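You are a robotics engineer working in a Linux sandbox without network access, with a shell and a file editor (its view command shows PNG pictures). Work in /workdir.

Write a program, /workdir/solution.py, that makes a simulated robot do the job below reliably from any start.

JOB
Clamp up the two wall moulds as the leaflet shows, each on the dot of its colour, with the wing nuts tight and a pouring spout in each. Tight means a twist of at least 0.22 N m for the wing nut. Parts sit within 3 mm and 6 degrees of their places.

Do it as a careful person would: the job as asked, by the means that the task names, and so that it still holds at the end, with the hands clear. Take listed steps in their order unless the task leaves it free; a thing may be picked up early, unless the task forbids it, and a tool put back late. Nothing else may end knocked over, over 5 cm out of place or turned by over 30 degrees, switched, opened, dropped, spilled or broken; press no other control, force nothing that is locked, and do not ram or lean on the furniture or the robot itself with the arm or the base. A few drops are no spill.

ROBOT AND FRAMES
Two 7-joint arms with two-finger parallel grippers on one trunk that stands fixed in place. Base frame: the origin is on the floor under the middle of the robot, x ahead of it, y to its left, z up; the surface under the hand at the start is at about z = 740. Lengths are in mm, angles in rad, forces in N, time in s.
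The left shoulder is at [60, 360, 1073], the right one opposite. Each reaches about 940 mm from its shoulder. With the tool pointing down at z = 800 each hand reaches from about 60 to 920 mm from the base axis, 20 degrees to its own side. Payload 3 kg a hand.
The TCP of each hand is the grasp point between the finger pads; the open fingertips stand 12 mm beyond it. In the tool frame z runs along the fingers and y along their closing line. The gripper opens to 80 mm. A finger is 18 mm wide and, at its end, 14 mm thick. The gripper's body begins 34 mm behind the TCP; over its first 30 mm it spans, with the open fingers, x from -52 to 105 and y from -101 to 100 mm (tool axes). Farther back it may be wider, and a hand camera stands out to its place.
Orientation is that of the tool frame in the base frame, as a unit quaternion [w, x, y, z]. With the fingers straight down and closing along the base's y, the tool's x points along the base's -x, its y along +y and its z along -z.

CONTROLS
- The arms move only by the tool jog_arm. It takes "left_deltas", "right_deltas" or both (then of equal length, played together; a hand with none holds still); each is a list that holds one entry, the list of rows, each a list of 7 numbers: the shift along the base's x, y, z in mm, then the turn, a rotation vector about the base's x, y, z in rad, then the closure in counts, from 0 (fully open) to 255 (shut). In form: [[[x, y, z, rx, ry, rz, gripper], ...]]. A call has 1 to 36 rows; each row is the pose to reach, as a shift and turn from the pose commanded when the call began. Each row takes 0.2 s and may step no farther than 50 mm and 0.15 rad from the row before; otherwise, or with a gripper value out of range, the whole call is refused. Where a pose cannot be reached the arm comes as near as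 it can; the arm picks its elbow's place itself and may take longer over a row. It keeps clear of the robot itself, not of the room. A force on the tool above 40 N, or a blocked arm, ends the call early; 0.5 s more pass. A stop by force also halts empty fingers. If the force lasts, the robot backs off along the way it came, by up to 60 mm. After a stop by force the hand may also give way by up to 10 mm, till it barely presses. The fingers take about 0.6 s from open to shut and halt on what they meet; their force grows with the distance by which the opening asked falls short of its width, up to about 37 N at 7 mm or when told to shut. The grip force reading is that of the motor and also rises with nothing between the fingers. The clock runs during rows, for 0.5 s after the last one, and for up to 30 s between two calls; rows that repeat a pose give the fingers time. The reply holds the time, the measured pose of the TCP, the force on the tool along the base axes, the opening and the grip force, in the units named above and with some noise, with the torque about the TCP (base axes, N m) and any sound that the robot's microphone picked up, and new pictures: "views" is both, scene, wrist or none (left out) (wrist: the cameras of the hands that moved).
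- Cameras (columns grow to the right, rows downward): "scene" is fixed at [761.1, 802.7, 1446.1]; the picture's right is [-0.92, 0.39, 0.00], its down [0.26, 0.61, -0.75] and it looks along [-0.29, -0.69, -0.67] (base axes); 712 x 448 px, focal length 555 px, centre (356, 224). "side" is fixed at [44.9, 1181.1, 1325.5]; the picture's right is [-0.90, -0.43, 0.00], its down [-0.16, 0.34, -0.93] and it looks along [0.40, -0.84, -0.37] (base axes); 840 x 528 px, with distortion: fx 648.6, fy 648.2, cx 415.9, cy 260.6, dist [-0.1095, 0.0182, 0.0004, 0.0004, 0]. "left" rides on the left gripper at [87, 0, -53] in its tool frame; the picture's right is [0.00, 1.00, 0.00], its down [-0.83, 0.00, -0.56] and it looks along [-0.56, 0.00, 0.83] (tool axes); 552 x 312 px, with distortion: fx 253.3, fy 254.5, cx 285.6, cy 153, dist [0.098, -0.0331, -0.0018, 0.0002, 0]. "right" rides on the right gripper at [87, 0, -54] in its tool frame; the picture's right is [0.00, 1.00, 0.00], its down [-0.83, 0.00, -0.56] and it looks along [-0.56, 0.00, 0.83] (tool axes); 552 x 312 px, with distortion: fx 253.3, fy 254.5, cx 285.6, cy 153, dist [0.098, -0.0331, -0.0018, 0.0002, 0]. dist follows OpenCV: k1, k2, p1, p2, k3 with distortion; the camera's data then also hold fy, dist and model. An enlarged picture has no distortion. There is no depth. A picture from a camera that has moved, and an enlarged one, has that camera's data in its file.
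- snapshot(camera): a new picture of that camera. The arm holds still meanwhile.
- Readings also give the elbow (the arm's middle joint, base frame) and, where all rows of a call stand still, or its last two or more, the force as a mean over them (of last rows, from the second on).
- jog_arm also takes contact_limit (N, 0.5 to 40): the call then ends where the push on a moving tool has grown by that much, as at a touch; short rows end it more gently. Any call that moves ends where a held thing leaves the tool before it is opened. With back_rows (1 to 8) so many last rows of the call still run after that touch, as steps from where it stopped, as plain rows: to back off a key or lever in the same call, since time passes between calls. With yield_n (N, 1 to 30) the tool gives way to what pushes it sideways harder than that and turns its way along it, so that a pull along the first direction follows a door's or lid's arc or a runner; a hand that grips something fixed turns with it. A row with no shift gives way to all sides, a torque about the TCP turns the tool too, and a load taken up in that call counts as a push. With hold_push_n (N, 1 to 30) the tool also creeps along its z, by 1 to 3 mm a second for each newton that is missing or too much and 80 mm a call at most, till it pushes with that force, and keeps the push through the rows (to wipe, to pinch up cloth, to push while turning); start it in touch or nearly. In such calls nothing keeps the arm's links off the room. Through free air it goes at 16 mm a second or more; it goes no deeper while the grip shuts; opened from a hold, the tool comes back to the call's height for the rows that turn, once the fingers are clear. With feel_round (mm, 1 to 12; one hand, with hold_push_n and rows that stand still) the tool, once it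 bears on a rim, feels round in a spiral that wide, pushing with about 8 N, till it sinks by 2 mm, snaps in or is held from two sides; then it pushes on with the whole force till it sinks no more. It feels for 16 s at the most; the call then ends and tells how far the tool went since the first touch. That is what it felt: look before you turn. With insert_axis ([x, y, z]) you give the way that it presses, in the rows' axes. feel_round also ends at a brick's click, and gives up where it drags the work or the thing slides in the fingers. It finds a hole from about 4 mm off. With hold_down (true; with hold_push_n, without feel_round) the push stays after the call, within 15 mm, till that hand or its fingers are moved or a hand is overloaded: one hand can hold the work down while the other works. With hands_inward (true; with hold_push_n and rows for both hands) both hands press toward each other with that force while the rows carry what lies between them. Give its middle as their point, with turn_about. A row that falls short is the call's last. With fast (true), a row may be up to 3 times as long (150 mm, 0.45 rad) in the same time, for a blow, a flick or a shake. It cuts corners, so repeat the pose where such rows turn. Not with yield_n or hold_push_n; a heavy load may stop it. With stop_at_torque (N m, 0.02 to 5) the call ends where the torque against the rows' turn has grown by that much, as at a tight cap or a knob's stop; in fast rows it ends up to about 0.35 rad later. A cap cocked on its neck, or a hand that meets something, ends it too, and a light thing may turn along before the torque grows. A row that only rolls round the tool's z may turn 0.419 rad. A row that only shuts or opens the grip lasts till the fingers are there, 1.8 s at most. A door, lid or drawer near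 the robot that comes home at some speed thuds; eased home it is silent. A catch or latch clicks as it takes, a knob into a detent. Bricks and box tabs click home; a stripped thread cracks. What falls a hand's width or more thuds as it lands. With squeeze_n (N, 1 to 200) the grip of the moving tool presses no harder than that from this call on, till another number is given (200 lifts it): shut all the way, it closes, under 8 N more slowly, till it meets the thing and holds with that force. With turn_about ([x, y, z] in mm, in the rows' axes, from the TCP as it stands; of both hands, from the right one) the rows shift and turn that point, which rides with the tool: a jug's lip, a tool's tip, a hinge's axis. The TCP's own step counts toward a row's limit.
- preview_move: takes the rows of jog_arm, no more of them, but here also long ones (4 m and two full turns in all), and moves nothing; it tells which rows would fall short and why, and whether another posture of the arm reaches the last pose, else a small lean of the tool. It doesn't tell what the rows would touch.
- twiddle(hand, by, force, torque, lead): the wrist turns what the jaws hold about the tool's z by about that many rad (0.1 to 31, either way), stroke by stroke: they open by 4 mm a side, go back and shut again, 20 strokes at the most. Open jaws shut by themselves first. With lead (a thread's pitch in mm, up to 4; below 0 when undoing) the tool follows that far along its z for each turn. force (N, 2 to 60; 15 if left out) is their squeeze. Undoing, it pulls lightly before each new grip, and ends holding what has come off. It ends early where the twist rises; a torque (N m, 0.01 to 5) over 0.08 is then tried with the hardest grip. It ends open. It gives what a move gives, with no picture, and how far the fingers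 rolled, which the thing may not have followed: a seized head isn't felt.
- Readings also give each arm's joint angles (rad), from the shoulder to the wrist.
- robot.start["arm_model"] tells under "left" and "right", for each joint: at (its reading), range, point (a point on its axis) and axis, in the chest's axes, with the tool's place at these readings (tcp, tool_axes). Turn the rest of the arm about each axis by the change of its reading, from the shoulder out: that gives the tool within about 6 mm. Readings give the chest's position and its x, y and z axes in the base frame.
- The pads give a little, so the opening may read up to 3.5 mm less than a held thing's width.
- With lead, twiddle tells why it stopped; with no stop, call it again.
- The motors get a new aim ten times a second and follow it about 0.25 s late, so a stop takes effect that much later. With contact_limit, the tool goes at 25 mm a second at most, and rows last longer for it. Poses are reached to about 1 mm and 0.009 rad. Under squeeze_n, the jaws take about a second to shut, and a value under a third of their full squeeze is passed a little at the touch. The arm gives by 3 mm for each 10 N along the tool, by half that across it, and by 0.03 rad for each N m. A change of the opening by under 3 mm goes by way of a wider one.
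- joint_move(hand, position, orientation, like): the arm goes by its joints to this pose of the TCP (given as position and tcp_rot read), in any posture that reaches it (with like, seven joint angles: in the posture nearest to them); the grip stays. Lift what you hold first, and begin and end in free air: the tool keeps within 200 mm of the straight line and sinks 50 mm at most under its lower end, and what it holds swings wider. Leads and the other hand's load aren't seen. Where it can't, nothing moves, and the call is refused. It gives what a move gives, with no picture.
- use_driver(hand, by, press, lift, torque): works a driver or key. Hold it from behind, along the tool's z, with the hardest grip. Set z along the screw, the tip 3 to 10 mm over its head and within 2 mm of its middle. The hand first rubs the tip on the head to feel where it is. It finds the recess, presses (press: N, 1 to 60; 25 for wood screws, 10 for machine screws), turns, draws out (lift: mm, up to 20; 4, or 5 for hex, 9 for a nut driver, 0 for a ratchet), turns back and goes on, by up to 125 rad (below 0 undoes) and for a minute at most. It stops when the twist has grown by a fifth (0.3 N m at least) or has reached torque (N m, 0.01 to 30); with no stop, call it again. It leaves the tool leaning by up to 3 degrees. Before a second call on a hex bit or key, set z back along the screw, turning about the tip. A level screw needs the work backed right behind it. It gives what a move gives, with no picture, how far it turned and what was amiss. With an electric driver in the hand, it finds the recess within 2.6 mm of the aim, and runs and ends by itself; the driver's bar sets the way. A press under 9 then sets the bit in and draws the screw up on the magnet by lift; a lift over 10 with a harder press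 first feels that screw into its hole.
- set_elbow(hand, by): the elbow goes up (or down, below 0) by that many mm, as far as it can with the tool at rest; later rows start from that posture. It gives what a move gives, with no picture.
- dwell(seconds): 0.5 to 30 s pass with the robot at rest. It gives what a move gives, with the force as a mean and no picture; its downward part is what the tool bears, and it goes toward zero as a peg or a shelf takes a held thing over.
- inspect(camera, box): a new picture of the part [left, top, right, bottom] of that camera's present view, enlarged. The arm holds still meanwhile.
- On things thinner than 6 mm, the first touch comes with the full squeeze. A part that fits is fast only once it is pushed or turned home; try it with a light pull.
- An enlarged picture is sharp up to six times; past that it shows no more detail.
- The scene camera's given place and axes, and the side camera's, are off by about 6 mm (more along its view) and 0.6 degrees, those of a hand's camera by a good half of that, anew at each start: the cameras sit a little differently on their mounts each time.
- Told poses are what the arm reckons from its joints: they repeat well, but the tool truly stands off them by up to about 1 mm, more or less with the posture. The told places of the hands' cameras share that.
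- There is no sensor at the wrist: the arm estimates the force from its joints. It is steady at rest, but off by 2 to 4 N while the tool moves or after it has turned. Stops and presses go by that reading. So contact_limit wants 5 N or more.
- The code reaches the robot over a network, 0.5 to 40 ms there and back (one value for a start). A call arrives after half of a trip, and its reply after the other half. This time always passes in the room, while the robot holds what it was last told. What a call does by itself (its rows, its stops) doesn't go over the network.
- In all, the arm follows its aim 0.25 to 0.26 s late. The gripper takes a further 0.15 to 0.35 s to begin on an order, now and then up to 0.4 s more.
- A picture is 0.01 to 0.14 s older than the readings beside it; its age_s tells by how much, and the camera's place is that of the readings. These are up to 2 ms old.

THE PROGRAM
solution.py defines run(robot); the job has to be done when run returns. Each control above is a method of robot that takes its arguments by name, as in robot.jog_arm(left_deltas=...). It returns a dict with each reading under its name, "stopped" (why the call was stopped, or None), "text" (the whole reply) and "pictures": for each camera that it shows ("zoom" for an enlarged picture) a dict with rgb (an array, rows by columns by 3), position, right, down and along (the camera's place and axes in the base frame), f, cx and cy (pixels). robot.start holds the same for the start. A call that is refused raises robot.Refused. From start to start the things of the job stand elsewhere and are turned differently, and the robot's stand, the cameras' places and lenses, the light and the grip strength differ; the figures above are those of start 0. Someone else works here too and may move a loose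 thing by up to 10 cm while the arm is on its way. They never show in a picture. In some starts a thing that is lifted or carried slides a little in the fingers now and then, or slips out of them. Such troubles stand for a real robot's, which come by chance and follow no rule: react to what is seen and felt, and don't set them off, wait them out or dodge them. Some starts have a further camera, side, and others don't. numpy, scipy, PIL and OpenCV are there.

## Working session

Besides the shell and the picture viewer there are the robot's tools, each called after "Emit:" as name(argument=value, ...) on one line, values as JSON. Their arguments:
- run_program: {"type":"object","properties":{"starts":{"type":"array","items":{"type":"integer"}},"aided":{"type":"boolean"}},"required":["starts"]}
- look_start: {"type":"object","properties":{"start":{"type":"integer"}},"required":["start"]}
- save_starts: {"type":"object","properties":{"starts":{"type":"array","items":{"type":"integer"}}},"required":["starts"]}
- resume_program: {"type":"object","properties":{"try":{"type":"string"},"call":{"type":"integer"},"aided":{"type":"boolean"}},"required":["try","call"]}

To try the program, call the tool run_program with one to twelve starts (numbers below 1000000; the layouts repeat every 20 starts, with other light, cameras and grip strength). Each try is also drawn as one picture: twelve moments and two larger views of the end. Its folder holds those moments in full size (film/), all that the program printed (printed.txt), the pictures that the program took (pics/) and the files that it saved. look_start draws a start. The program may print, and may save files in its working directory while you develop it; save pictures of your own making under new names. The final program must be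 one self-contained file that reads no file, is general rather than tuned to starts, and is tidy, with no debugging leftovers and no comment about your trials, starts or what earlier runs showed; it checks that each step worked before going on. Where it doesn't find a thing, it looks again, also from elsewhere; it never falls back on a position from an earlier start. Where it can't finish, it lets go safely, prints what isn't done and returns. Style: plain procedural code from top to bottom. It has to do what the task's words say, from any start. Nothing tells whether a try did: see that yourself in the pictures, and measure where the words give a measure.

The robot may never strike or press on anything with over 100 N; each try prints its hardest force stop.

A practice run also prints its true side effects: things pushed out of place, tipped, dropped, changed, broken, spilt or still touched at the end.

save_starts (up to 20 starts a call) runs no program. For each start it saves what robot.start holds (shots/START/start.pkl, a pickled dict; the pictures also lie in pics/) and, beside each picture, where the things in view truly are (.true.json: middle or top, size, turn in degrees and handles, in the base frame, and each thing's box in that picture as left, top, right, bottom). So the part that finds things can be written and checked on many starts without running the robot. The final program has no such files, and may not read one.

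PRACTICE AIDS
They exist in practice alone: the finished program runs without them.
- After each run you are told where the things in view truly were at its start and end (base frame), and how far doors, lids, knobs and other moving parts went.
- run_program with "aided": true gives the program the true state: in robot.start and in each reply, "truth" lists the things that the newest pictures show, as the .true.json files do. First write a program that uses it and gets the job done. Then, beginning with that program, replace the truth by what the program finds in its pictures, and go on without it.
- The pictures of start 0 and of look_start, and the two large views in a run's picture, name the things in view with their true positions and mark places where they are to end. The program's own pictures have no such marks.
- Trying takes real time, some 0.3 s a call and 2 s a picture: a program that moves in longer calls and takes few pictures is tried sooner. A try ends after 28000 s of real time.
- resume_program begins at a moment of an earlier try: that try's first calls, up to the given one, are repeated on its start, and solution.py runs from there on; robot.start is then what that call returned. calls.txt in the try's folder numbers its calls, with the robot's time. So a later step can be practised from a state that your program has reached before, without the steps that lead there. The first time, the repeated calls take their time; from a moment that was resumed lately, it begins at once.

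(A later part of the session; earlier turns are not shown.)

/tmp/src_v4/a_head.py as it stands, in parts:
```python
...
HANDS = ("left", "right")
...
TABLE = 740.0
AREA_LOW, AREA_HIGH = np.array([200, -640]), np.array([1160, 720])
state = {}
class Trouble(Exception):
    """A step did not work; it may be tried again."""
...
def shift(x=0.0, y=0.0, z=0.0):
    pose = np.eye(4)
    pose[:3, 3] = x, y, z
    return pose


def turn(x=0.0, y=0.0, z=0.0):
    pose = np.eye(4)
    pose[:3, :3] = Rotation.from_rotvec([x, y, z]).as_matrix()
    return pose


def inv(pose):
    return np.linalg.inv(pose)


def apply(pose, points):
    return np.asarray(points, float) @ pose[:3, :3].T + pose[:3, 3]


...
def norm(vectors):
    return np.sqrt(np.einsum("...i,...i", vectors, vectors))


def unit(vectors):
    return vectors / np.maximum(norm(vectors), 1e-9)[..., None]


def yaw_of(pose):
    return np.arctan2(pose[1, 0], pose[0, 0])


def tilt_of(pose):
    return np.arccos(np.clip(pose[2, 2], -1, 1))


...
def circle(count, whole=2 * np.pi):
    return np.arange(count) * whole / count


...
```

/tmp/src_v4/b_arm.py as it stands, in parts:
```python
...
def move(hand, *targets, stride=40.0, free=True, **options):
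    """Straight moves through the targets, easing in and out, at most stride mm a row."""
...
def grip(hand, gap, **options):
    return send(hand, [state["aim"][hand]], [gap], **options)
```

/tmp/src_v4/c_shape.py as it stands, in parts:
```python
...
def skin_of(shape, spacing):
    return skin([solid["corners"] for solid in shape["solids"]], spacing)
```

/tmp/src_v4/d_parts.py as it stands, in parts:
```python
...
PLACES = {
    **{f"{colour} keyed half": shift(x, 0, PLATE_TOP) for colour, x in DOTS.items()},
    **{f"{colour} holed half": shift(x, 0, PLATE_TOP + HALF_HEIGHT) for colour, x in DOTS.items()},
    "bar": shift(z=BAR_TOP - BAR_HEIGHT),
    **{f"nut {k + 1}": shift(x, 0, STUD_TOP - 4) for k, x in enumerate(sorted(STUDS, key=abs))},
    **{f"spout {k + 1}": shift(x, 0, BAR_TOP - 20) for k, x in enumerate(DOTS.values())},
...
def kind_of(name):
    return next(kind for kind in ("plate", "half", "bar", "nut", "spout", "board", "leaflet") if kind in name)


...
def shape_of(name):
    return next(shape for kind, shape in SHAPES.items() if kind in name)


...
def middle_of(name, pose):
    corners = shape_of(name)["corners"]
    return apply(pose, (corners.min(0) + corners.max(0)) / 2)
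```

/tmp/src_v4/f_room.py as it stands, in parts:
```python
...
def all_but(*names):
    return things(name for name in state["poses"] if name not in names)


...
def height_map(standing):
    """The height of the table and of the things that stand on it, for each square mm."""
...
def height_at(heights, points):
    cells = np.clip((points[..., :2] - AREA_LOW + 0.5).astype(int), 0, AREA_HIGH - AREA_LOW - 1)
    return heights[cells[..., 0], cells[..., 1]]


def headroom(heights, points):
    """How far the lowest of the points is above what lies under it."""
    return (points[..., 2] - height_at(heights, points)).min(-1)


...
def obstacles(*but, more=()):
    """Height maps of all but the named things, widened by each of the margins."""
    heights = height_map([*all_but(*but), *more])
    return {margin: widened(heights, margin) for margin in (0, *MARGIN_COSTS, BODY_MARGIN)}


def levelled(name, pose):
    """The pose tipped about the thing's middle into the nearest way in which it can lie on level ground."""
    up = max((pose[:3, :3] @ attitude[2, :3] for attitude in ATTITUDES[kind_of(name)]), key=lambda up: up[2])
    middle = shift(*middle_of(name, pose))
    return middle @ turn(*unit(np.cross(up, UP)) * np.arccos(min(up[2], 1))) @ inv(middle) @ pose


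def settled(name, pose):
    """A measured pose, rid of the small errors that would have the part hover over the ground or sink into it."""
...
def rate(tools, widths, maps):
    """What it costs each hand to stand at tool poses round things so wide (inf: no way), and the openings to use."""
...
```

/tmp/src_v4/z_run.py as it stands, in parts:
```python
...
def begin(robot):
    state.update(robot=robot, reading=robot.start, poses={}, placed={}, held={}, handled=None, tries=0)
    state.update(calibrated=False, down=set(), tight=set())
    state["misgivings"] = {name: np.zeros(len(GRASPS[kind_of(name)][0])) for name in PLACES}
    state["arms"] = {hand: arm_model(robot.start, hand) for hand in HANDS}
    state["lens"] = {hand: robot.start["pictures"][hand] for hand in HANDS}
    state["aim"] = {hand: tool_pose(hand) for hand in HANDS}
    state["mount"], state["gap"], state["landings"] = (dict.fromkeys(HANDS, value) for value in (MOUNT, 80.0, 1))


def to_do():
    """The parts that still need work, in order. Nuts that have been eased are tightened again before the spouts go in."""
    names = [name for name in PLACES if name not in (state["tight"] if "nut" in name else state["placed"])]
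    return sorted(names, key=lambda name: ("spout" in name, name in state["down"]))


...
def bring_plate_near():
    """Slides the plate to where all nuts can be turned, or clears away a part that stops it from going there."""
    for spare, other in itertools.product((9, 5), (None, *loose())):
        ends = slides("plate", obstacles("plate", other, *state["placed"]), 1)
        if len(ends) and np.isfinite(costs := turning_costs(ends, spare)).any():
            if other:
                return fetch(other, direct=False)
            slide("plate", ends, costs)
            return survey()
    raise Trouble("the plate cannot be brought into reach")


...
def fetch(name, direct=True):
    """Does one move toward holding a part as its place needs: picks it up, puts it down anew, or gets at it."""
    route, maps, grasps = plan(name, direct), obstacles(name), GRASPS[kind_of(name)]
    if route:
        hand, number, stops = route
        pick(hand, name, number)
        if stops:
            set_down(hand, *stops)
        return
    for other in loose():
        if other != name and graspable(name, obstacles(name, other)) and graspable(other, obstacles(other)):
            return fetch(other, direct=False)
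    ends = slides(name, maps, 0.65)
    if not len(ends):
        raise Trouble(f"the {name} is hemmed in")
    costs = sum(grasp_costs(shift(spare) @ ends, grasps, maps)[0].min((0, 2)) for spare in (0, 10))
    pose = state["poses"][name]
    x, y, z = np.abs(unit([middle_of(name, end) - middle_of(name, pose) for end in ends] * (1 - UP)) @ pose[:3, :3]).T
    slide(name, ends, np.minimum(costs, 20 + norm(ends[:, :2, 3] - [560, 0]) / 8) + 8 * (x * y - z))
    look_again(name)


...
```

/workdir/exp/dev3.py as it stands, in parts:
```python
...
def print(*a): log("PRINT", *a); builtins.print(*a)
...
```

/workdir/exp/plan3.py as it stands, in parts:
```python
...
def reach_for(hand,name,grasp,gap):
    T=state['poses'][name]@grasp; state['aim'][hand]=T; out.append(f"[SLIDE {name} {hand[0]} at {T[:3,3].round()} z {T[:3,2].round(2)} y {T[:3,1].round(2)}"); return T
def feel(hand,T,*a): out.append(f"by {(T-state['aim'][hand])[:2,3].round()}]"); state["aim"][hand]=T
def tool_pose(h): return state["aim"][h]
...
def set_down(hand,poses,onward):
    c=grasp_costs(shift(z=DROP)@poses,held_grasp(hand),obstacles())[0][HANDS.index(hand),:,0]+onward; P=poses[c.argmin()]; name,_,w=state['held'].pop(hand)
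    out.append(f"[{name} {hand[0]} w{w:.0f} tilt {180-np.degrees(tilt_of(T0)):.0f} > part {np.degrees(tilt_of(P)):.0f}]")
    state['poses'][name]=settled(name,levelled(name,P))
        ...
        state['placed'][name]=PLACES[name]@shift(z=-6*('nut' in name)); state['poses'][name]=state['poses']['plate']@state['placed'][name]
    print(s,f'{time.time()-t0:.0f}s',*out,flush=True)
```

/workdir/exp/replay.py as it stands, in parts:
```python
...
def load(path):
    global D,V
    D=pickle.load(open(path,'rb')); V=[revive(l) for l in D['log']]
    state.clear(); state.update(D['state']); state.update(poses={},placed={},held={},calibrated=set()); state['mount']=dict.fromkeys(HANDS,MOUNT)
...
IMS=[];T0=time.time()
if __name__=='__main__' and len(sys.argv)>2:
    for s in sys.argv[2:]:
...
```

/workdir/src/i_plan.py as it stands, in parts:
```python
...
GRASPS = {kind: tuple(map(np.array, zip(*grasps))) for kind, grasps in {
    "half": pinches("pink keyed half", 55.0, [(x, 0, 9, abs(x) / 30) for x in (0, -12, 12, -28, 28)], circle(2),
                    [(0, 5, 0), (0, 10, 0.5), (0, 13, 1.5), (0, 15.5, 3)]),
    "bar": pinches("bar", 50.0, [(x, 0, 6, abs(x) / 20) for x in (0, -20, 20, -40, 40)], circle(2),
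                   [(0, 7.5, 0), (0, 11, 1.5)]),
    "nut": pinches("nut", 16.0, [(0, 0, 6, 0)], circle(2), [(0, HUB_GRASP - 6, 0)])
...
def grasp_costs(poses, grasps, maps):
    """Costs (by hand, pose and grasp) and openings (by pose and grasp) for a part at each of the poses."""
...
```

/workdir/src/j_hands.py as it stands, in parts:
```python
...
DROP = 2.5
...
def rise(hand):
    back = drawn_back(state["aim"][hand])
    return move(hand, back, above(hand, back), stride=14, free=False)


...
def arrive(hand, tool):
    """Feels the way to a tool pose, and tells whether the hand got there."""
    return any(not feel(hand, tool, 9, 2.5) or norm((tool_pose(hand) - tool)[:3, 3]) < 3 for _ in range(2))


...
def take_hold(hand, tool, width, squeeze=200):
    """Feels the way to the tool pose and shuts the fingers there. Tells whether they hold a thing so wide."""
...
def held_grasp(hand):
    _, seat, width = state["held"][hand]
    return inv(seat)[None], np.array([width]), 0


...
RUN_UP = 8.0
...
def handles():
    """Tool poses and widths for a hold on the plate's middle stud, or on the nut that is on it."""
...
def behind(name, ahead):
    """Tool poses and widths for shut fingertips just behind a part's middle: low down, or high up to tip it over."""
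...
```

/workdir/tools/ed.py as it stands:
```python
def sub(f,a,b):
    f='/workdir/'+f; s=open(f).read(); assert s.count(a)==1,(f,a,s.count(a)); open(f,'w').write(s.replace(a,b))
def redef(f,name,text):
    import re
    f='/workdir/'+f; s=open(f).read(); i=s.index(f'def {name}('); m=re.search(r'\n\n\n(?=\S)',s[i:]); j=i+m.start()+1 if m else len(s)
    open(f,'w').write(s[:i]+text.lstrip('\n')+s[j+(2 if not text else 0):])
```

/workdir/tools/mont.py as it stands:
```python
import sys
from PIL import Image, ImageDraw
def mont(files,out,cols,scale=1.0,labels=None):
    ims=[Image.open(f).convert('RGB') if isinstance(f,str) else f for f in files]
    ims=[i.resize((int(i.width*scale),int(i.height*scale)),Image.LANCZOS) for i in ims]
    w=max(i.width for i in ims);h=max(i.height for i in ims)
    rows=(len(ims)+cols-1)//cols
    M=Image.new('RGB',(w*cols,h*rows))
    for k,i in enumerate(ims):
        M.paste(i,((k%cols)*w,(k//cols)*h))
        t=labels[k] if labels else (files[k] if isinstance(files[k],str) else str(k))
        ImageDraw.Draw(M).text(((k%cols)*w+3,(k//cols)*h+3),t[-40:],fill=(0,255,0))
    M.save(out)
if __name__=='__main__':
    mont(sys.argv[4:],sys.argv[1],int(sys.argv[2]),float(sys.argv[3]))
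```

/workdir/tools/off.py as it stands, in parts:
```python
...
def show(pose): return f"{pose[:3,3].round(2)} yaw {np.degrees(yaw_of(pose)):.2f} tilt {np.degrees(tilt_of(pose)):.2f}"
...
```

```bash
cd /workdir; export OMP_NUM_THREADS=1; cat exp/flat.py | head -60; for s in 0 1 8 9 11 16 19; do echo == $s; grep TRUTH runs/022_start$s/dev.txt | tail -2 | cut -c1-170; done
```

```text
# cuts test cases for the flat part search out of logs (cases/*.pkl), or runs them
exec(open('/workdir/tools/off.py').read())
import os,time
def pack(L): return [{**l,'rgb':cv2.imencode('.png',l['rgb'])[1] if l['rgb'].ndim==3 else l['rgb']} for l in L]
def unpack(L): return [revive({**l,'rgb':cv2.imdecode(l['rgb'],1)}) for l in L]
FL=('find_flat_parts','find_fallen_parts','find_flat_part')
if sys.argv[1]=='cut':
    os.makedirs('cases',exist_ok=True)
    for run in sys.argv[2:]:
        if not os.path.exists(run+'/log.pkl'): continue
        d=pickle.load(open(run+'/log.pkl','rb')); L=d['log']; tags=[l['tag'] for l in L]; n=tags.index('last_look') if 'last_look' in tags else len(L); st=d['state']
        P=[t for t in d['truth'] if 'plate' in t['name']][0]
        before={'poses':{'board':st['poses']['board'],'leaflet':st['poses']['leaflet'],'plate':shift(*P['centre'])@shift(z=-36)@turn(z=np.radians(P['yaw']))},'placed':{},'mount':st['mount'],'cast':st['cast']}
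        pickle.dump({'state':before,'wide':pack([l for l in L[:n] if l['tag'] in('survey','<listcomp>')]),'near':pack([l for l in L[:n] if l['tag'] in FL]),'truth':d['truth']},open(f'cases/{run[5:]}_i.pkl','wb'))
        pickle.dump({k:v for k,v in st.items()},open(f'cases/{run[5:]}.end','wb'))
        for k,D in enumerate(pickle.load(open(run+'/drops.pkl','rb')) if os.path.exists(run+'/drops.pkl') else []):
            S=L[slice(*D['views'])]
            if not is_small(D['name']): pickle.dump({'state':D['before'],'wide':pack([l for l in S if l['tag']=='survey']),'near':pack([l for l in S if l['tag'] in FL]),'truth':D['truth'],'after':D['after'],'name':D['name']},open(f'cases/{run[5:]}_d{k}.pkl','wb'))
        del d,L
    sys.exit()
def look_twice(point,*a):
    global looks; looks+=1
    k=min(range(0,len(N),2),key=lambda k:norm((N[k]['c']-point)[:2])); return N[k:k+2] if norm((N[k]['c']-point)[:2])<45 else []
for f in sys.argv[1:]:
    C=pickle.load(open(f,'rb')); state.clear(); state.update(C['state'],held={}); W,N=unpack(C['wide']),unpack(C['near']); out=[]; t0=time.time(); looks=0; Q={}
    want=[n for n in missing(PLACES) if not is_small(n)]; _a=globals().get('_a',accept)
    def accept(name,fits,least): Q[name]=fits and fits[0][1].mean(); return _a(name,fits,least)
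    for colour,names in FLAT_PARTS.items():
        if missing(names): find_flat_parts(colour,W)
    for name in want:
        if name not in state['poses']: out.append(f'!!MISSING {name} {Q.get(name)}'); continue
        pose=state['poses'][name]; key=name.split()[-2] if 'half' in name else 'bar'; c=middle_of(name,pose)
        t=min([t for t in C['truth'] if key in t['name']],key=lambda t:norm(c-t['centre']),default=None)
        if t is None: out.append('?'); continue
        e=norm((c-t['centre'])[:2]),abs(c-t['centre'])[2],abs(wrap(np.degrees(yaw_of(pose))-t['yaw'],360 if key=='keyed' and t['tilt']<90 else 180)),abs(wrap(np.degrees(tilt_of(pose))-t['tilt'],180 if key=='bar' else 360))
        out.append(f"{Q[name]:.2f}"+(f"(t{t['tilt']})" if t['tilt']>15 else '')+(f' !!{name} {np.round(e,1)}' if max(e)>3 else ''))
    print(f[6:-4].replace('start',''),f'L{looks}',*out,flush=True,end='; ')
== 0
[164 258.8 347] TRUTH pink keyed half [([602.0, 64.0, 762.0], -89.0, 0)] FOUND
[263 425.4 586] TRUTH blue keyed half [([810.0, 36.0, 758.0], -87.0, 169)] FOUND
== 1
[173 273.9 379] TRUTH pink keyed half [([806.0, 66.0, 766.0], -89.0, 40)] FOUND
== 8
[309 560.8 950] TRUTH pink holed half [([605.0, 50.0, 784.0], 90.0, 0)] FOUND
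[456 798.5 1329] TRUTH bar [([777.0, -10.0, 757.0], -90.0, 0)] FOUND
== 9
[189 321.9 454] TRUTH pink keyed half [([853.0, 56.0, 758.0], -90.0, 165)] FOUND
== 11
[418 713.2 1107] TRUTH pink holed half [([598.0, 6.0, 784.0], 90.0, 0)] FOUND
[527 885.5 1408] TRUTH bar [([781.0, 9.0, 757.0], -90.0, 0)] FOUND
== 16
[217 379.1 528] TRUTH blue keyed half [([794.0, 34.0, 771.0], 71.0, 26)] FOUND
== 19
[188 318.5 429] TRUTH pink keyed half [([671.0, -81.0, 769.0], 100.0, 9)] FOUND
[307 520.0 762] TRUTH blue keyed half [([661.0, 41.0, 773.0], 97.0, 26)] FOUND
```

View /workdir/start0/pics/000_scene.png

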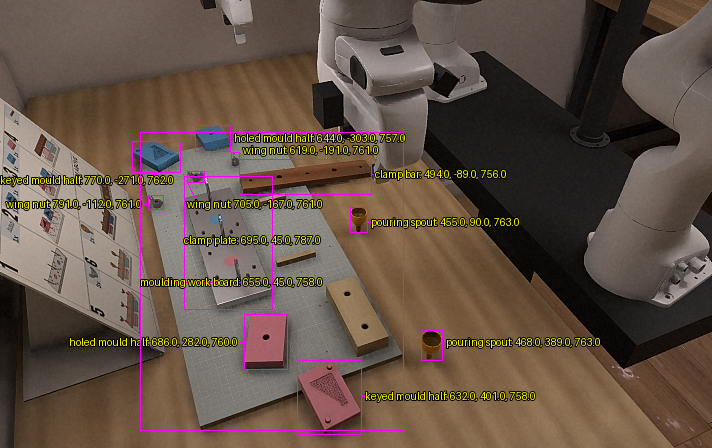

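```bash
cd /workdir; export OMP_NUM_THREADS=1; cat > exp/hm.py <<'E'
def hm_image(title='',lines=()):
    h=height_map(all_but()); im=cv2.applyColorMap(np.clip((h-TABLE)*3.5,0,255).astype(np.uint8),cv2.COLORMAP_TURBO)[...,::-1].copy()
    for a,b in lines:
        cv2.arrowedLine(im,tuple((a[:2]-AREA_LOW)[::-1].astype(int).tolist()),tuple((b[:2]-AREA_LOW)[::-1].astype(int).tolist()),(255,255,255),2)
    im=np.ascontiguousarray(im[200:780,140:1180][::-1,::-1]); cv2.putText(im,title,(5,560),0,1.2,(255,255,255),2)
    return Image.fromarray(im)
E
cat > /tmp/a.py <<'E'
exec(open('/workdir/tools/off.py').read()); exec(open('/workdir/exp/hm.py').read())
ims=[]
for s in (0,1,8,9,11,16,19):
    state.clear(); state.update(pickle.load(open(f'cases/022_start{s}.end','rb')))
    n=to_do()[0]; print(s,n,show(state['poses'][n]) if n in state['poses'] else None, 'plate',show(state['poses']['plate']),'leaf',show(state['poses']['leaflet']))
    hm_image(str(s)).save(f'/tmp/h{s}.png')
E
python /tmp/a.py; python tools/mont.py view/h.png 3 0.45 /tmp/h{0,1,8,9,11,16,19}.png
```

```text
0 blue keyed half [812.32  -8.25 768.22] yaw -86.61 tilt 159.41 plate [695.44  45.39 750.83] yaw -90.28 tilt 0.49 leaf [837.87  24.62 740.  ] yaw -88.43 tilt 0.00
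1 pink keyed half [803.64  65.43 760.62] yaw -89.48 tilt 166.24 plate [743.84  98.07 750.62] yaw -88.72 tilt 0.24 leaf [830.91  82.96 740.  ] yaw -89.91 tilt 0.00
8 bar [776.88 -10.66 751.  ] yaw 90.06 tilt 0.00 plate [695.6   -5.07 751.26] yaw -90.19 tilt 0.38 leaf [833.78  22.62 740.  ] yaw -89.43 tilt 0.00
9 pink keyed half [855.72  57.08 769.32] yaw -90.19 tilt 165.75 plate [744.92  95.93 750.68] yaw -90.20 tilt 0.43 leaf [879.82 109.32 740.  ] yaw -90.27 tilt 0.00
11 bar [782.06   5.56 751.  ] yaw 89.54 tilt 0.00 plate [695.08  -3.96 751.26] yaw -89.60 tilt 0.27 leaf [842.31  -2.85 740.  ] yaw -90.64 tilt 0.00
16 blue keyed half [ 462.56 -201.53  763.41] yaw -143.49 tilt 172.88 plate [728.9   23.17 750.59] yaw 77.33 tilt 0.24 leaf [840.38  14.65 740.  ] yaw -88.17 tilt 0.00
19 blue keyed half None plate [748.24  18.47 750.84] yaw 100.68 tilt 0.50 leaf [876.33  48.02 740.  ] yaw -89.64 tilt 0.00
```

View /workdir/view/h.png

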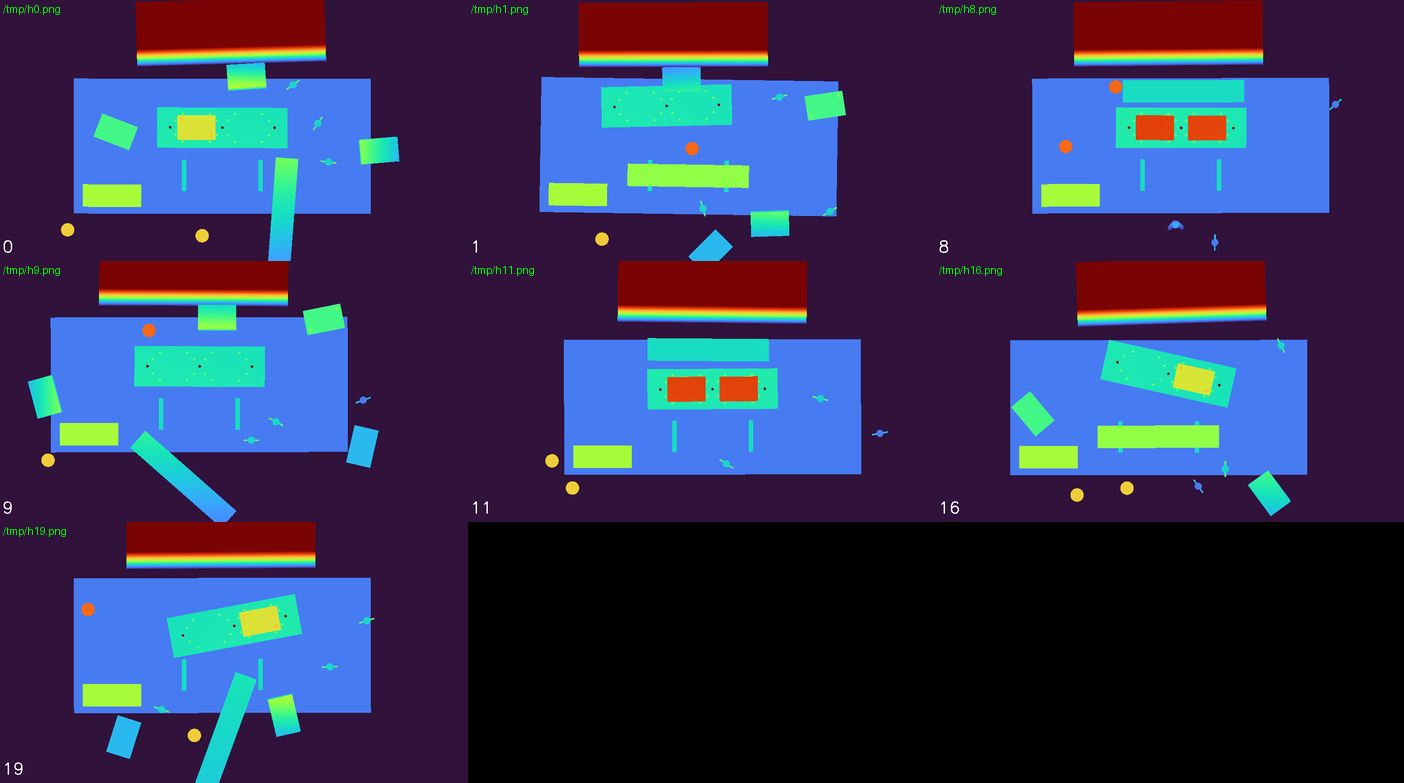

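```bash
cd /workdir; grep -H "Setback" runs/02[01]_start*/printed.txt runs/01[6-9]_start*/printed.txt | cut -c6-150 | head -40; grep -h "held thing\|left the tool\|thud" runs/02[01]_start*/dev.txt runs/01[6-9]_start*/dev.txt | cut -c1-150 | head
```

```text
021_start10/printed.txt:Setback: the nut 1 is no longer where it was
021_start10/printed.txt:Setback: the spout 1 is no longer where it was
021_start12/printed.txt:Setback: the pink holed half is no longer where it was
021_start12/printed.txt:Setback: the nut 2 has slipped from the fingers
021_start12/printed.txt:Setback: the nut 2 has slipped from the fingers
021_start12/printed.txt:Setback: the left hand was stopped on its way (None)
021_start12/printed.txt:Setback: the left hand was stopped on its way (stopped in row 6 (left hand): the held thing left the tool; the commanded 
021_start12/printed.txt:Setback: the nut 2 has slipped from the fingers
021_start12/printed.txt:Setback: the spout 2 is no longer where it was
021_start12/printed.txt:Setback: the spout 2 is no longer where it was
021_start13/printed.txt:Setback: the blue keyed half is not where it was left
021_start13/printed.txt:Setback: the blue keyed half sits badly in the fingers
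021_start13/printed.txt:Setback: the fingers did not get hold of the nut 1
021_start13/printed.txt:Setback: the nut 1 sits badly in the fingers
021_start18/printed.txt:Setback: the spout 2 is no longer where it was
021_start2/printed.txt:Setback: the pink holed half is no longer where it was
021_start2/printed.txt:Setback: the nut 3 sits badly in the fingers
021_start2/printed.txt:Setback: the nut 3 cannot be put down as it sits in the fingers
021_start2/printed.txt:Setback: the nut 3 cannot be put down as it sits in the fingers
021_start4/printed.txt:Setback: the pink keyed half is no longer where it was
021_start5/printed.txt:Setback: the blue holed half does not sit in its place
021_start5/printed.txt:Setback: the nut 1 is not to be seen in the fingers
021_start5/printed.txt:Setback: the nut 1 is not to be seen in the fingers
021_start5/printed.txt:Setback: the nut 2 sits badly in the fingers
021_start5/printed.txt:Setback: the nut 2 cannot be put down as it sits in the fingers
021_start5/printed.txt:Setback: the nut 2 cannot be put down as it sits in the fingers
021_start5/printed.txt:Setback: the nut 2 sits badly in the fingers
021_start5/printed.txt:Setback: the nut 2 sits badly in the fingers
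021_start5/printed.txt:Setback: the nut 2 cannot be put down as it sits in the fingers
021_start7/printed.txt:Setback: the pink keyed half is not where it was left
021_start7/printed.txt:Setback: the blue keyed half does not sit in its place
021_start7/printed.txt:Setback: the plate is no longer where it was
018_start2/printed.txt:Setback: the pink keyed half is not where it was left
018_start2/printed.txt:Setback: the pink keyed half is not where it was left
018_start2/printed.txt:Setback: the pink keyed half is not where it was left
018_start2/printed.txt:Setback: the pink keyed half is not where it was left
018_start2/printed.txt:Setback: the pink keyed half is not where it was left
018_start2/printed.txt:Setback: the pink keyed half is not where it was left
018_start2/printed.txt:Setback: the pink keyed half is not where it was left
018_start2/printed.txt:Setback: the pink keyed half is not where it was left
[535 803.9 1286]    reply: stopped in row 9 (left hand): the held thing left the tool; the commanded pose is now the measured one
[571 883.6 1389]    reply: stopped in row 3 (left hand): the held thing left the tool; the commanded pose is now the measured one
[610 969.0 1495]    reply: heard: thud | stopped in row 6 (left hand): the held thing left the tool; the commanded pose is now the measur
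[610 969.0 1495] PRINT Setback: the left hand was stopped on its way (stopped in row 6 (left hand): the held thing left the tool; the commanded pose i
[767 1055.2 1409]    reply: heard: thud | stopped in row 6 (left hand): the held thing left the tool; the commanded pose is now the measur
[767 1055.2 1409] PRINT Setback: the left hand was stopped on its way (stopped in row 6 (left hand): the held thing left the tool; the commanded pose 
[1875 2633.0 3748]    reply: heard: thud | stopped in row 7 (left hand): the held thing left the tool; the commanded pose is now the measur
[1875 2633.0 3748] PRINT Setback: the left hand was stopped on its way (stopped in row 7 (left hand): the held thing left the tool; the commanded pose
```

```bash
cd /workdir; export OMP_NUM_THREADS=1; cp -r src /tmp/src_v5; cat > /tmp/e.py <<'E'
exec(open('/workdir/tools/ed.py').read())
redef('src/i_plan.py','slides','''
def slides(name, maps, borne, spare):
    """Poses to which a thing can be slid in a straight line: along an edge, or till this share of it is on level ground.

    They stay so many steps of 5 mm short of what blocks the way."""
    pose, own = state["poses"][name], skin_of(shape_of(name), 5)
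    level, lowest = levelled(name, pose), cv2.erode(maps[0], np.ones((3, 3)))
    points, poses = apply(level, own), []
    for angle in (*yaw_of(state["poses"]["board"]) + circle(24), *yaw_of(pose) + circle(4)):
        offsets = np.outer(np.arange(0, 380, 5), turn(z=angle)[:3, 0])
        ground = height_at(lowest, points + offsets[:, None])
        room = headroom(lowest, apply(pose, own) + offsets[:, None])
        blocked = np.cumsum((np.diff(ground.max(1)) > 2) | (np.diff(room) < -3))
        for k in (k for k in (3, 4, 5, 6, 8, 10, 13, 18, 24, 32, 42, 54, 70) if not blocked[k + spare]):
            if (ground[k] > ground[k].max() - 2).mean() >= borne:
                poses.append(shift(*offsets[k]) @ shift(z=ground[k].max() - points[:, 2].min()) @ level)
            elif borne < 1 and (np.abs(ground[k] - ground[0]) < 2).mean() > 0.9:
                poses.append(shift(*offsets[k]) @ pose)
    return np.array(poses)
''')
sub('src/z_run.py','*state["placed"]), 1)','*state["placed"]), 1, 0)')
sub('src/z_run.py','slides(name, maps, 0.65)','slides(name, maps, 0.65, 1)')
E
python /tmp/e.py
cat > exp/push.py <<'E'
import time
exec(open('/workdir/tools/off.py').read()); exec(open('/workdir/exp/hm.py').read())
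out=[]; lines=[]
def reach_for(hand,name,grasp,gap):
    T=state['poses'][name]@grasp; state['aim'][hand]=T; out.append(f"\n  [SLIDE {name} {hand[0]} at {T[:3,3].round()} z {T[:3,2].round(2)} y {T[:3,1].round(2)}"); return T
def feel(hand,T,*a): out.append(f"by {(T-state['aim'][hand])[:2,3].round()}]"); lines.append((state['aim'][hand][:3,3],T[:3,3])); state["aim"][hand]=T
def tool_pose(h): return state["aim"][h]
survey=take_hold=arrive=grip=move=rise=look_again=lambda *a,**k: True
def pick(hand,name,n):
    G=GRASPS[kind_of(name)]; state['held'][hand]=name,inv(G[0][n]),G[1][n]; global T0; T0=state['poses'].pop(name)@G[0][n]; out.append(f'PICK {name}')
def set_down(hand,poses,onward):
    c=grasp_costs(shift(z=DROP)@poses,held_grasp(hand),obstacles())[0][HANDS.index(hand),:,0]+onward; P=poses[c.argmin()]; name,_,w=state['held'].pop(hand)
    out.append(f"[{name} {hand[0]} w{w:.0f} tilt {180-np.degrees(tilt_of(T0)):.0f} > part {np.degrees(tilt_of(P)):.0f}]")
    state['poses'][name]=settled(name,levelled(name,P))
def load(c):
    s,k=c.split('_'); state.clear(); state.update(pickle.load(open(f'cases/022_start{s}.end','rb')))
    if k!='e': state.update(pickle.load(open(f'cases/022_start{s}_{k}.pkl','rb'))['after'])
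    state.update(misgivings={n:0 for n in PLACES},held={},pushes=[]); return to_do()[0]
def go(name):
    for it in range(8):
        try: fetch(name)
        except Trouble as e: out.append(f"!!{e}"); break
        if state['held']: break
    else: out.append('!!LOOP')
if __name__=='__main__':
  for c in sys.argv[1:]:
    name=load(c); out.clear(); lines.clear(); t0=time.time(); P=dict(state['poses']); go(name)
    state['poses']=P; hm_image(c,lines).save(f'/tmp/h{c}.png')
    print(c,name,show(P[name]),f'{time.time()-t0:.0f}s',*out,flush=True)
E
python exp/push.py 0_d1 1_d0 1_e 8_d2 & python exp/push.py 9_d0 11_d3 16_d0 19_d1; wait
```

```text
9_d0 pink keyed half [855.61  56.38 769.3 ] yaw -90.30 tilt 165.69 11s !!the pink keyed half cannot be got at
0_d1 blue keyed half [813.06  36.36 769.65] yaw -87.65 tilt 169.06 24s 
  [SLIDE blue keyed half l at [806. 104. 770.] z [ 0.14 -0.04 -0.99] y [0.26 0.97 0.  ] by [ -0. -23.]] 
  [SLIDE blue keyed half l at [806.  89. 770.] z [ 0.14 -0.04 -0.99] y [0.26 0.97 0.  ] by [ -0. -23.]] 
  [SLIDE blue keyed half l at [804.  74. 771.] z [ 0.29 -0.08 -0.96] y [0.26 0.97 0.  ] by [ -0. -23.]] 
  [SLIDE blue keyed half r at [820. -76. 772.] z [ 0.42 -0.1  -0.9 ] y [-0.22 -0.98 -0.  ] by [-1. 23.]] 
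  [SLIDE blue keyed half l at [804.  74. 771.] z [ 0.29 -0.08 -0.96] y [0.26 0.97 0.  ] by [ -0. -23.]] 
  [SLIDE blue keyed half r at [819. -76. 772.] z [ 0.42 -0.1  -0.9 ] y [-0.22 -0.98 -0.  ] by [-1. 23.]] 
  [SLIDE blue keyed half l at [803.  74. 771.] z [ 0.29 -0.08 -0.96] y [0.26 0.97 0.  ] by [ -0. -23.]] 
  [SLIDE blue keyed half r at [819. -76. 772.] z [ 0.42 -0.1  -0.9 ] y [-0.22 -0.98 -0.  ] by [-1. 23.]] !!LOOP
11_d3 bar [779.15   9.34 751.  ] yaw 90.08 tilt 0.00 26s 
  [SLIDE bar l at [775. 168. 770.] z [ 0.11  0.11 -0.99] y [ 0.71 -0.71  0.  ] by [  0. -23.]] 
  [SLIDE bar r at [ 779. -165.  770.] z [ 0.13 -0.07 -0.99] y [-0.5  -0.87 -0.  ] by [-0. 23.]] 
  [SLIDE bar l at [775. 168. 770.] z [ 0.11  0.11 -0.99] y [ 0.71 -0.71  0.  ] by [  0. -23.]] 
  [SLIDE bar r at [ 779. -165.  770.] z [ 0.13 -0.07 -0.99] y [-0.5  -0.87 -0.  ] by [-0. 23.]] 
  [SLIDE bar l at [775. 168. 770.] z [ 0.11  0.11 -0.99] y [ 0.71 -0.71  0.  ] by [  0. -23.]] 
  [SLIDE bar r at [ 779. -165.  770.] z [ 0.13 -0.07 -0.99] y [-0.5  -0.87 -0.  ] by [-0. 23.]] 
  [SLIDE bar l at [775. 168. 770.] z [ 0.11  0.11 -0.99] y [ 0.71 -0.71  0.  ] by [  0. -23.]] 
  [SLIDE bar r at [ 779. -165.  770.] z [ 0.13 -0.07 -0.99] y [-0.5  -0.87 -0.  ] by [-0. 23.]] !!LOOP
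1_d0 pink keyed half [484.4  170.26 766.28] yaw 87.17 tilt 169.28 26s !!the pink keyed half cannot be got at
1_e pink keyed half [803.64  65.43 760.62] yaw -89.48 tilt 166.24 1s !!the pink keyed half is hemmed in
8_d2 bar [776.61 -10.88 751.  ] yaw 90.01 tilt 0.00 9s !!the bar cannot be got at
16_d0 blue keyed half [ 452.7  -208.57  762.49] yaw -143.67 tilt 173.14 66s 
  [SLIDE blue keyed half r at [ 427. -172.  763.] z [-0.09  0.12 -0.99] y [-0.81 -0.59  0.  ] by [ 165. -224.]] PICK blue keyed half [blue keyed half r w55 tilt 45 > part 90] PICK blue keyed half [blue keyed half r w55 tilt 60 > part 0] PICK blue keyed half
19_d1 blue keyed half [656.47  39.63 762.99] yaw 97.19 tilt 25.76 5s 
  [SLIDE blue keyed half l at [665. 113. 777.] z [ 0.  0. -1.] y [-0.26  0.97 -0.  ] by [   0. -168.]] PICK blue keyed half [blue keyed half r w55 tilt 0 > part 0] PICK blue keyed half
```

```bash
cd /workdir; export OMP_NUM_THREADS=1; cat > /tmp/a.py <<'E'
__name__='x'
exec(open('/workdir/exp/push.py').read())
for c in sys.argv[1:]:
    name=load(c); maps=obstacles(name); pose=state['poses'][name]; ends=slides(name,maps,.65,1); G=GRASPS[kind_of(name)]
    W=np.array([middle_of(name,e)-middle_of(name,pose) for e in ends])*[1,1,0]
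    print(c,len(ends)); first=obstacles()
    keys=np.round(np.degrees(np.arctan2(W[:,1],W[:,0])))
    for a in np.unique(keys):
        I=np.flatnonzero(keys==a); cs=[grasp_costs(shift(sp)@ends[I],G,maps)[0].min((0,2)) for sp in (0,10)]
        T,w=behind(name,W[I[0]]); r=rate(T,w,first)[0]
        ok=[int(np.isfinite(r+rate(shift(*W[i])@T,w,maps)[0]).sum()) for i in I]
        print('  ',a,'n',len(T),np.isfinite(r).sum(),*[f"{norm(W[i]):.0f}:{'G' if np.isfinite(x+y) else 'g' if np.isfinite(x) else '-'}{o}" for i,x,y,o in zip(I,*cs,ok)])
E
python /tmp/a.py 0_d1 11_d3 > /tmp/o1 & python /tmp/a.py 9_d0 8_d2 >/tmp/o2; wait; cat /tmp/o1 /tmp/o2
```

```text
0_d1 26
   -90.0 n 624 5 15:-5 20:-5 25:-5 30:-3 40:-3 50:-3 65:-2
   -88.0 n 624 6 15:-6 20:-6 25:-4 30:-4 40:-4 50:-4
   90.0 n 624 13 15:-9 20:-8 25:-7 30:-8 270:g1
   92.0 n 624 9 15:-7 20:-6 25:-5 30:-5 40:-5 50:-4 65:-4 90:-3
11_d3 76
   -120.0 n 312 1 15:-1
   -105.0 n 312 14 15:-8 20:-7 25:-4 30:-4 40:-3
   -90.0 n 312 20 15:-16 20:-13 25:-13 30:-10 40:-6 50:-6 65:-4 90:-3 120:-1 160:-0 210:G0 270:G0 15:-16 20:-13 25:-13 30:-10 40:-6 50:-6 65:-5 90:-3 120:-1 160:-0 210:G0 270:G0
   -75.0 n 312 67 15:-1 20:-0 25:-0 30:-0 40:-0
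   -60.0 n 312 0 15:-0 20:-0 25:-0
   -45.0 n 312 0 15:-0
   45.0 n 312 0 15:-0
   60.0 n 312 0 15:-0 20:-0 25:-0
   75.0 n 312 0 15:-0 20:-0 25:-0 30:-0 40:-0
   90.0 n 312 12 15:-5 20:-5 25:-5 30:-5 40:-4 50:-2 65:-2 90:-1 120:-0 160:-0 210:G0 15:-5 20:-5 25:-5 30:-5 40:-4 50:-2 65:-2 90:-1 120:-0 160:-0 210:G0
   105.0 n 312 4 15:-4 20:-4 25:-3 30:-2 40:-2
   120.0 n 312 1 15:-0
9_d0 37
   -105.0 n 624 0 15:-0 20:-0 25:-0
   -90.0 n 624 0 15:-0 20:-0 25:-0 30:-0 40:-0 50:-0 65:-0 90:-0 15:-0 20:-0 25:-0 30:-0 40:-0 50:-0 65:-0 90:-0 120:-0
   90.0 n 624 3 15:-1 20:-0 25:-0 30:-1 40:-0 50:-0 65:-0 15:-1 20:-0 25:-0 30:-1 40:-0 50:-0 65:-0
   105.0 n 624 0 15:-0 20:-0 25:-0
8_d2 41
   -105.0 n 312 0 15:-0 20:-0 25:-0 30:-0
   -90.0 n 312 0 15:-0 20:-0 25:-0 30:-0 40:-0 50:-0 65:-0 90:-0 120:-0 160:G0 15:-0 20:-0 25:-0 30:-0 40:-0 50:-0 65:-0 90:-0 120:-0 160:G0 210:G0
   -75.0 n 312 0 15:-0 20:-0 25:-0 30:-0 40:-0 50:-0
   -60.0 n 312 0 15:-0 20:-0 25:-0 30:-0
   -45.0 n 312 0 15:-0 20:-0
   -30.0 n 312 0 15:-0
   -15.0 n 312 0 15:-0
   0.0 n 312 0 15:-0 15:-0
```

```bash
cd /workdir; export OMP_NUM_THREADS=1; cat > /tmp/e.py <<'E'
exec(open('/workdir/tools/ed.py').read())
redef('src/j_hands.py','slide','''
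def choose_slide(name, ends, costs):
    """Hand, grasp, width and way for a slide toward the cheapest of the poses. One that has been tried costs more."""
    pose, pushed, choices = state["poses"][name], name != "plate", []
    ways = np.array([middle_of(name, end) - middle_of(name, pose) for end in ends]) * [1, 1, 0]
    tried = sum(unit(ways) @ unit(way) > 0.95 for start, way in state["slides"] if norm((start - pose)[:3, 3]) < 14)
    costs = costs + norm(ways) / 30 + 8 * tried
    later = obstacles(name) if pushed else obstacles(name, *state["placed"])
    first = obstacles() if pushed else obstacles(name, "nut 1")
    for k in np.argsort(costs):
        if any(choice[0] < costs[k] + 1.5 for choice in choices):
            break
        tools, widths = behind(name, ways[k]) if pushed else handles()
        start = costs[k] + rate(tools, widths, first)[0]
        for length in set(np.minimum(norm(ways[k]), [35, 90])) if np.isfinite(start).any() else ():
            way = (length + pushed * RUN_UP) * unit(ways[k])
            total = start + sum(rate(shift(*way * part) @ tools, widths, later)[0] for part in (0.33, 0.67, 1)) / 3
            hand, number = np.unravel_index(total.argmin(), total.shape)
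            cost = total.min() + 4 * (length < min(norm(ways[k]), 90))
            choices.append((cost, HANDS[hand], inv(pose) @ tools[number], widths[number], way))
    if all(np.isinf(choice[0]) for choice in choices):
        raise Trouble(f"the {name} cannot be got at")
    return min(choices, key=lambda choice: choice[0])[1:]


def slide(name, ends, costs):
    """Slides a thing toward one of the poses, by 90 mm at most: the plate by its middle stud, a part by a push."""
    (hand, grasp, width, way), pushed = choose_slide(name, ends, costs), name != "plate"
    state["slides"].append((state["poses"][name], way))
    tool = reach_for(hand, name, grasp, 0 if pushed else width + 14)
    if not (arrive(hand, tool) if pushed else take_hold(hand, tool, width)):
        raise Trouble(f"the fingers did not get at the {name}")
    feel(hand, shift(*way) @ state["aim"][hand], 18 if pushed else 25, 3)
    moved = (tool_pose(hand) - tool)[:3, 3] - pushed * RUN_UP * unit(way)
    state["poses"][name] = shift(*moved[:2]) @ state["poses"][name]
    if pushed:
        move(hand, shift(*-4 * unit(way)) @ state["aim"][hand], free=False)
    else:
        grip(hand, width + 14)
    rise(hand)
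''')
sub('src/z_run.py','state.update(calibrated=False, down=set(), tight=set())','state.update(calibrated=False, down=set(), tight=set(), slides=[])')
sub('exp/push.py','pushes=[]','slides=[]')
sub('exp/plan3.py','tight=set())','tight=set(),slides=[])')
for f in ('exp/push.py','exp/plan3.py'):
    sub(f,'=look_again=lambda *a,**k: True\n','''=lambda *a,**k: True
def look_again(name):
    P=levelled(name,state['poses'][name]); pts=apply(P,skin_of(shape_of(name),5)); g=height_at(cv2.erode(height_map(all_but(name)),np.ones((3,3))),pts)
    if (g>g.max()-2).mean()>0.6: state['poses'][name]=shift(z=g.max()-pts[:,2].min())@P
''')
E
python /tmp/e.py; tail -5 src/j_hands.py | cat -A | tail -4
python exp/push.py 0_d1 8_d2 19_d1 & python exp/push.py 9_d0 11_d3; wait
```

```text
        move(hand, shift(*-4 * unit(way)) @ state["aim"][hand], free=False)$
    else:$
        grip(hand, width + 14)$
    rise(hand)$
9_d0 pink keyed half [855.61  56.38 769.3 ] yaw -90.30 tilt 165.69 9s !!the pink keyed half cannot be got at
0_d1 blue keyed half [813.06  36.36 769.65] yaw -87.65 tilt 169.06 27s 
  [SLIDE blue keyed half l at [806. 104. 770.] z [ 0.14 -0.04 -0.99] y [0.26 0.97 0.  ] by [ -0. -23.]] 
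  [SLIDE blue keyed half l at [806.  89. 770.] z [ 0.14 -0.04 -0.99] y [0.26 0.97 0.  ] by [ -0. -23.]] 
  [SLIDE blue keyed half l at [804.  74. 771.] z [ 0.29 -0.08 -0.96] y [0.26 0.97 0.  ] by [ -0. -23.]] 
  [SLIDE blue keyed half r at [820. -76. 772.] z [ 0.42 -0.1  -0.9 ] y [-0.22 -0.98 -0.  ] by [-1. 23.]] 
  [SLIDE blue keyed half r at [819. -61. 772.] z [ 0.42 -0.1  -0.9 ] y [-0.22 -0.98 -0.  ] by [-1. 23.]] 
  [SLIDE blue keyed half r at [819. -46. 772.] z [ 0.42 -0.1  -0.9 ] y [-0.22 -0.98 -0.  ] by [-1. 23.]] 
  [SLIDE blue keyed half r at [801. -32. 772.] z [ 0.42  0.11 -0.9 ] y [ 0.26 -0.97 -0.  ] by [ 0. 23.]] 
  [SLIDE blue keyed half l at [810. 118. 772.] z [ 0.42  0.13 -0.9 ] y [ 0.3  -0.95  0.  ] by [  1. -23.]] !!LOOP
8_d2 bar [776.61 -10.88 751.  ] yaw 90.01 tilt 0.00 10s !!the bar cannot be got at
11_d3 bar [779.15   9.34 751.  ] yaw 90.08 tilt 0.00 32s 
  [SLIDE bar l at [782. 168. 770.] z [ 0.14  0.04 -0.99] y [ 0.26 -0.97  0.  ] by [  0. -43.]] 
  [SLIDE bar r at [ 782. -186.  770.] z [-0.13  0.07 -0.99] y [0.5  0.87 0.  ] by [-0. 98.]] 
  [SLIDE bar l at [782. 223. 770.] z [ 0.14  0.04 -0.99] y [ 0.26 -0.97  0.  ] by [  0. -98.]] 
  [SLIDE bar l at [782. 135. 770.] z [-0.13 -0.08 -0.99] y [-0.5   0.86  0.  ] by [  0. -43.]] 
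  [SLIDE bar l at [783.  98. 768.] z [ 0.  0. -1.] y [-0.26  0.97  0.  ] by [  0. -43.]] 
  [SLIDE bar r at [ 780. -255.  770.] z [ 0.13 -0.07 -0.99] y [-0.5  -0.87 -0.  ] by [-0. 98.]] 
  [SLIDE bar l at [782. 153. 770.] z [ 0.14  0.04 -0.99] y [ 0.26 -0.97  0.  ] by [  0. -43.]] 
  [SLIDE bar r at [ 782. -201.  770.] z [-0.13  0.07 -0.99] y [0.5  0.87 0.  ] by [-0. 98.]] !!LOOP
19_d1 blue keyed half [656.47  39.63 762.99] yaw 97.19 tilt 25.76 9s 
  [SLIDE blue keyed half l at [665. 113. 777.] z [ 0.  0. -1.] y [-0.26  0.97 -0.  ] by [  0. -98.]] 
  [SLIDE blue keyed half l at [682.  25. 777.] z [ 0.  0. -1.] y [-0.26  0.97 -0.  ] by [-19. -71.]] PICK blue keyed half
```

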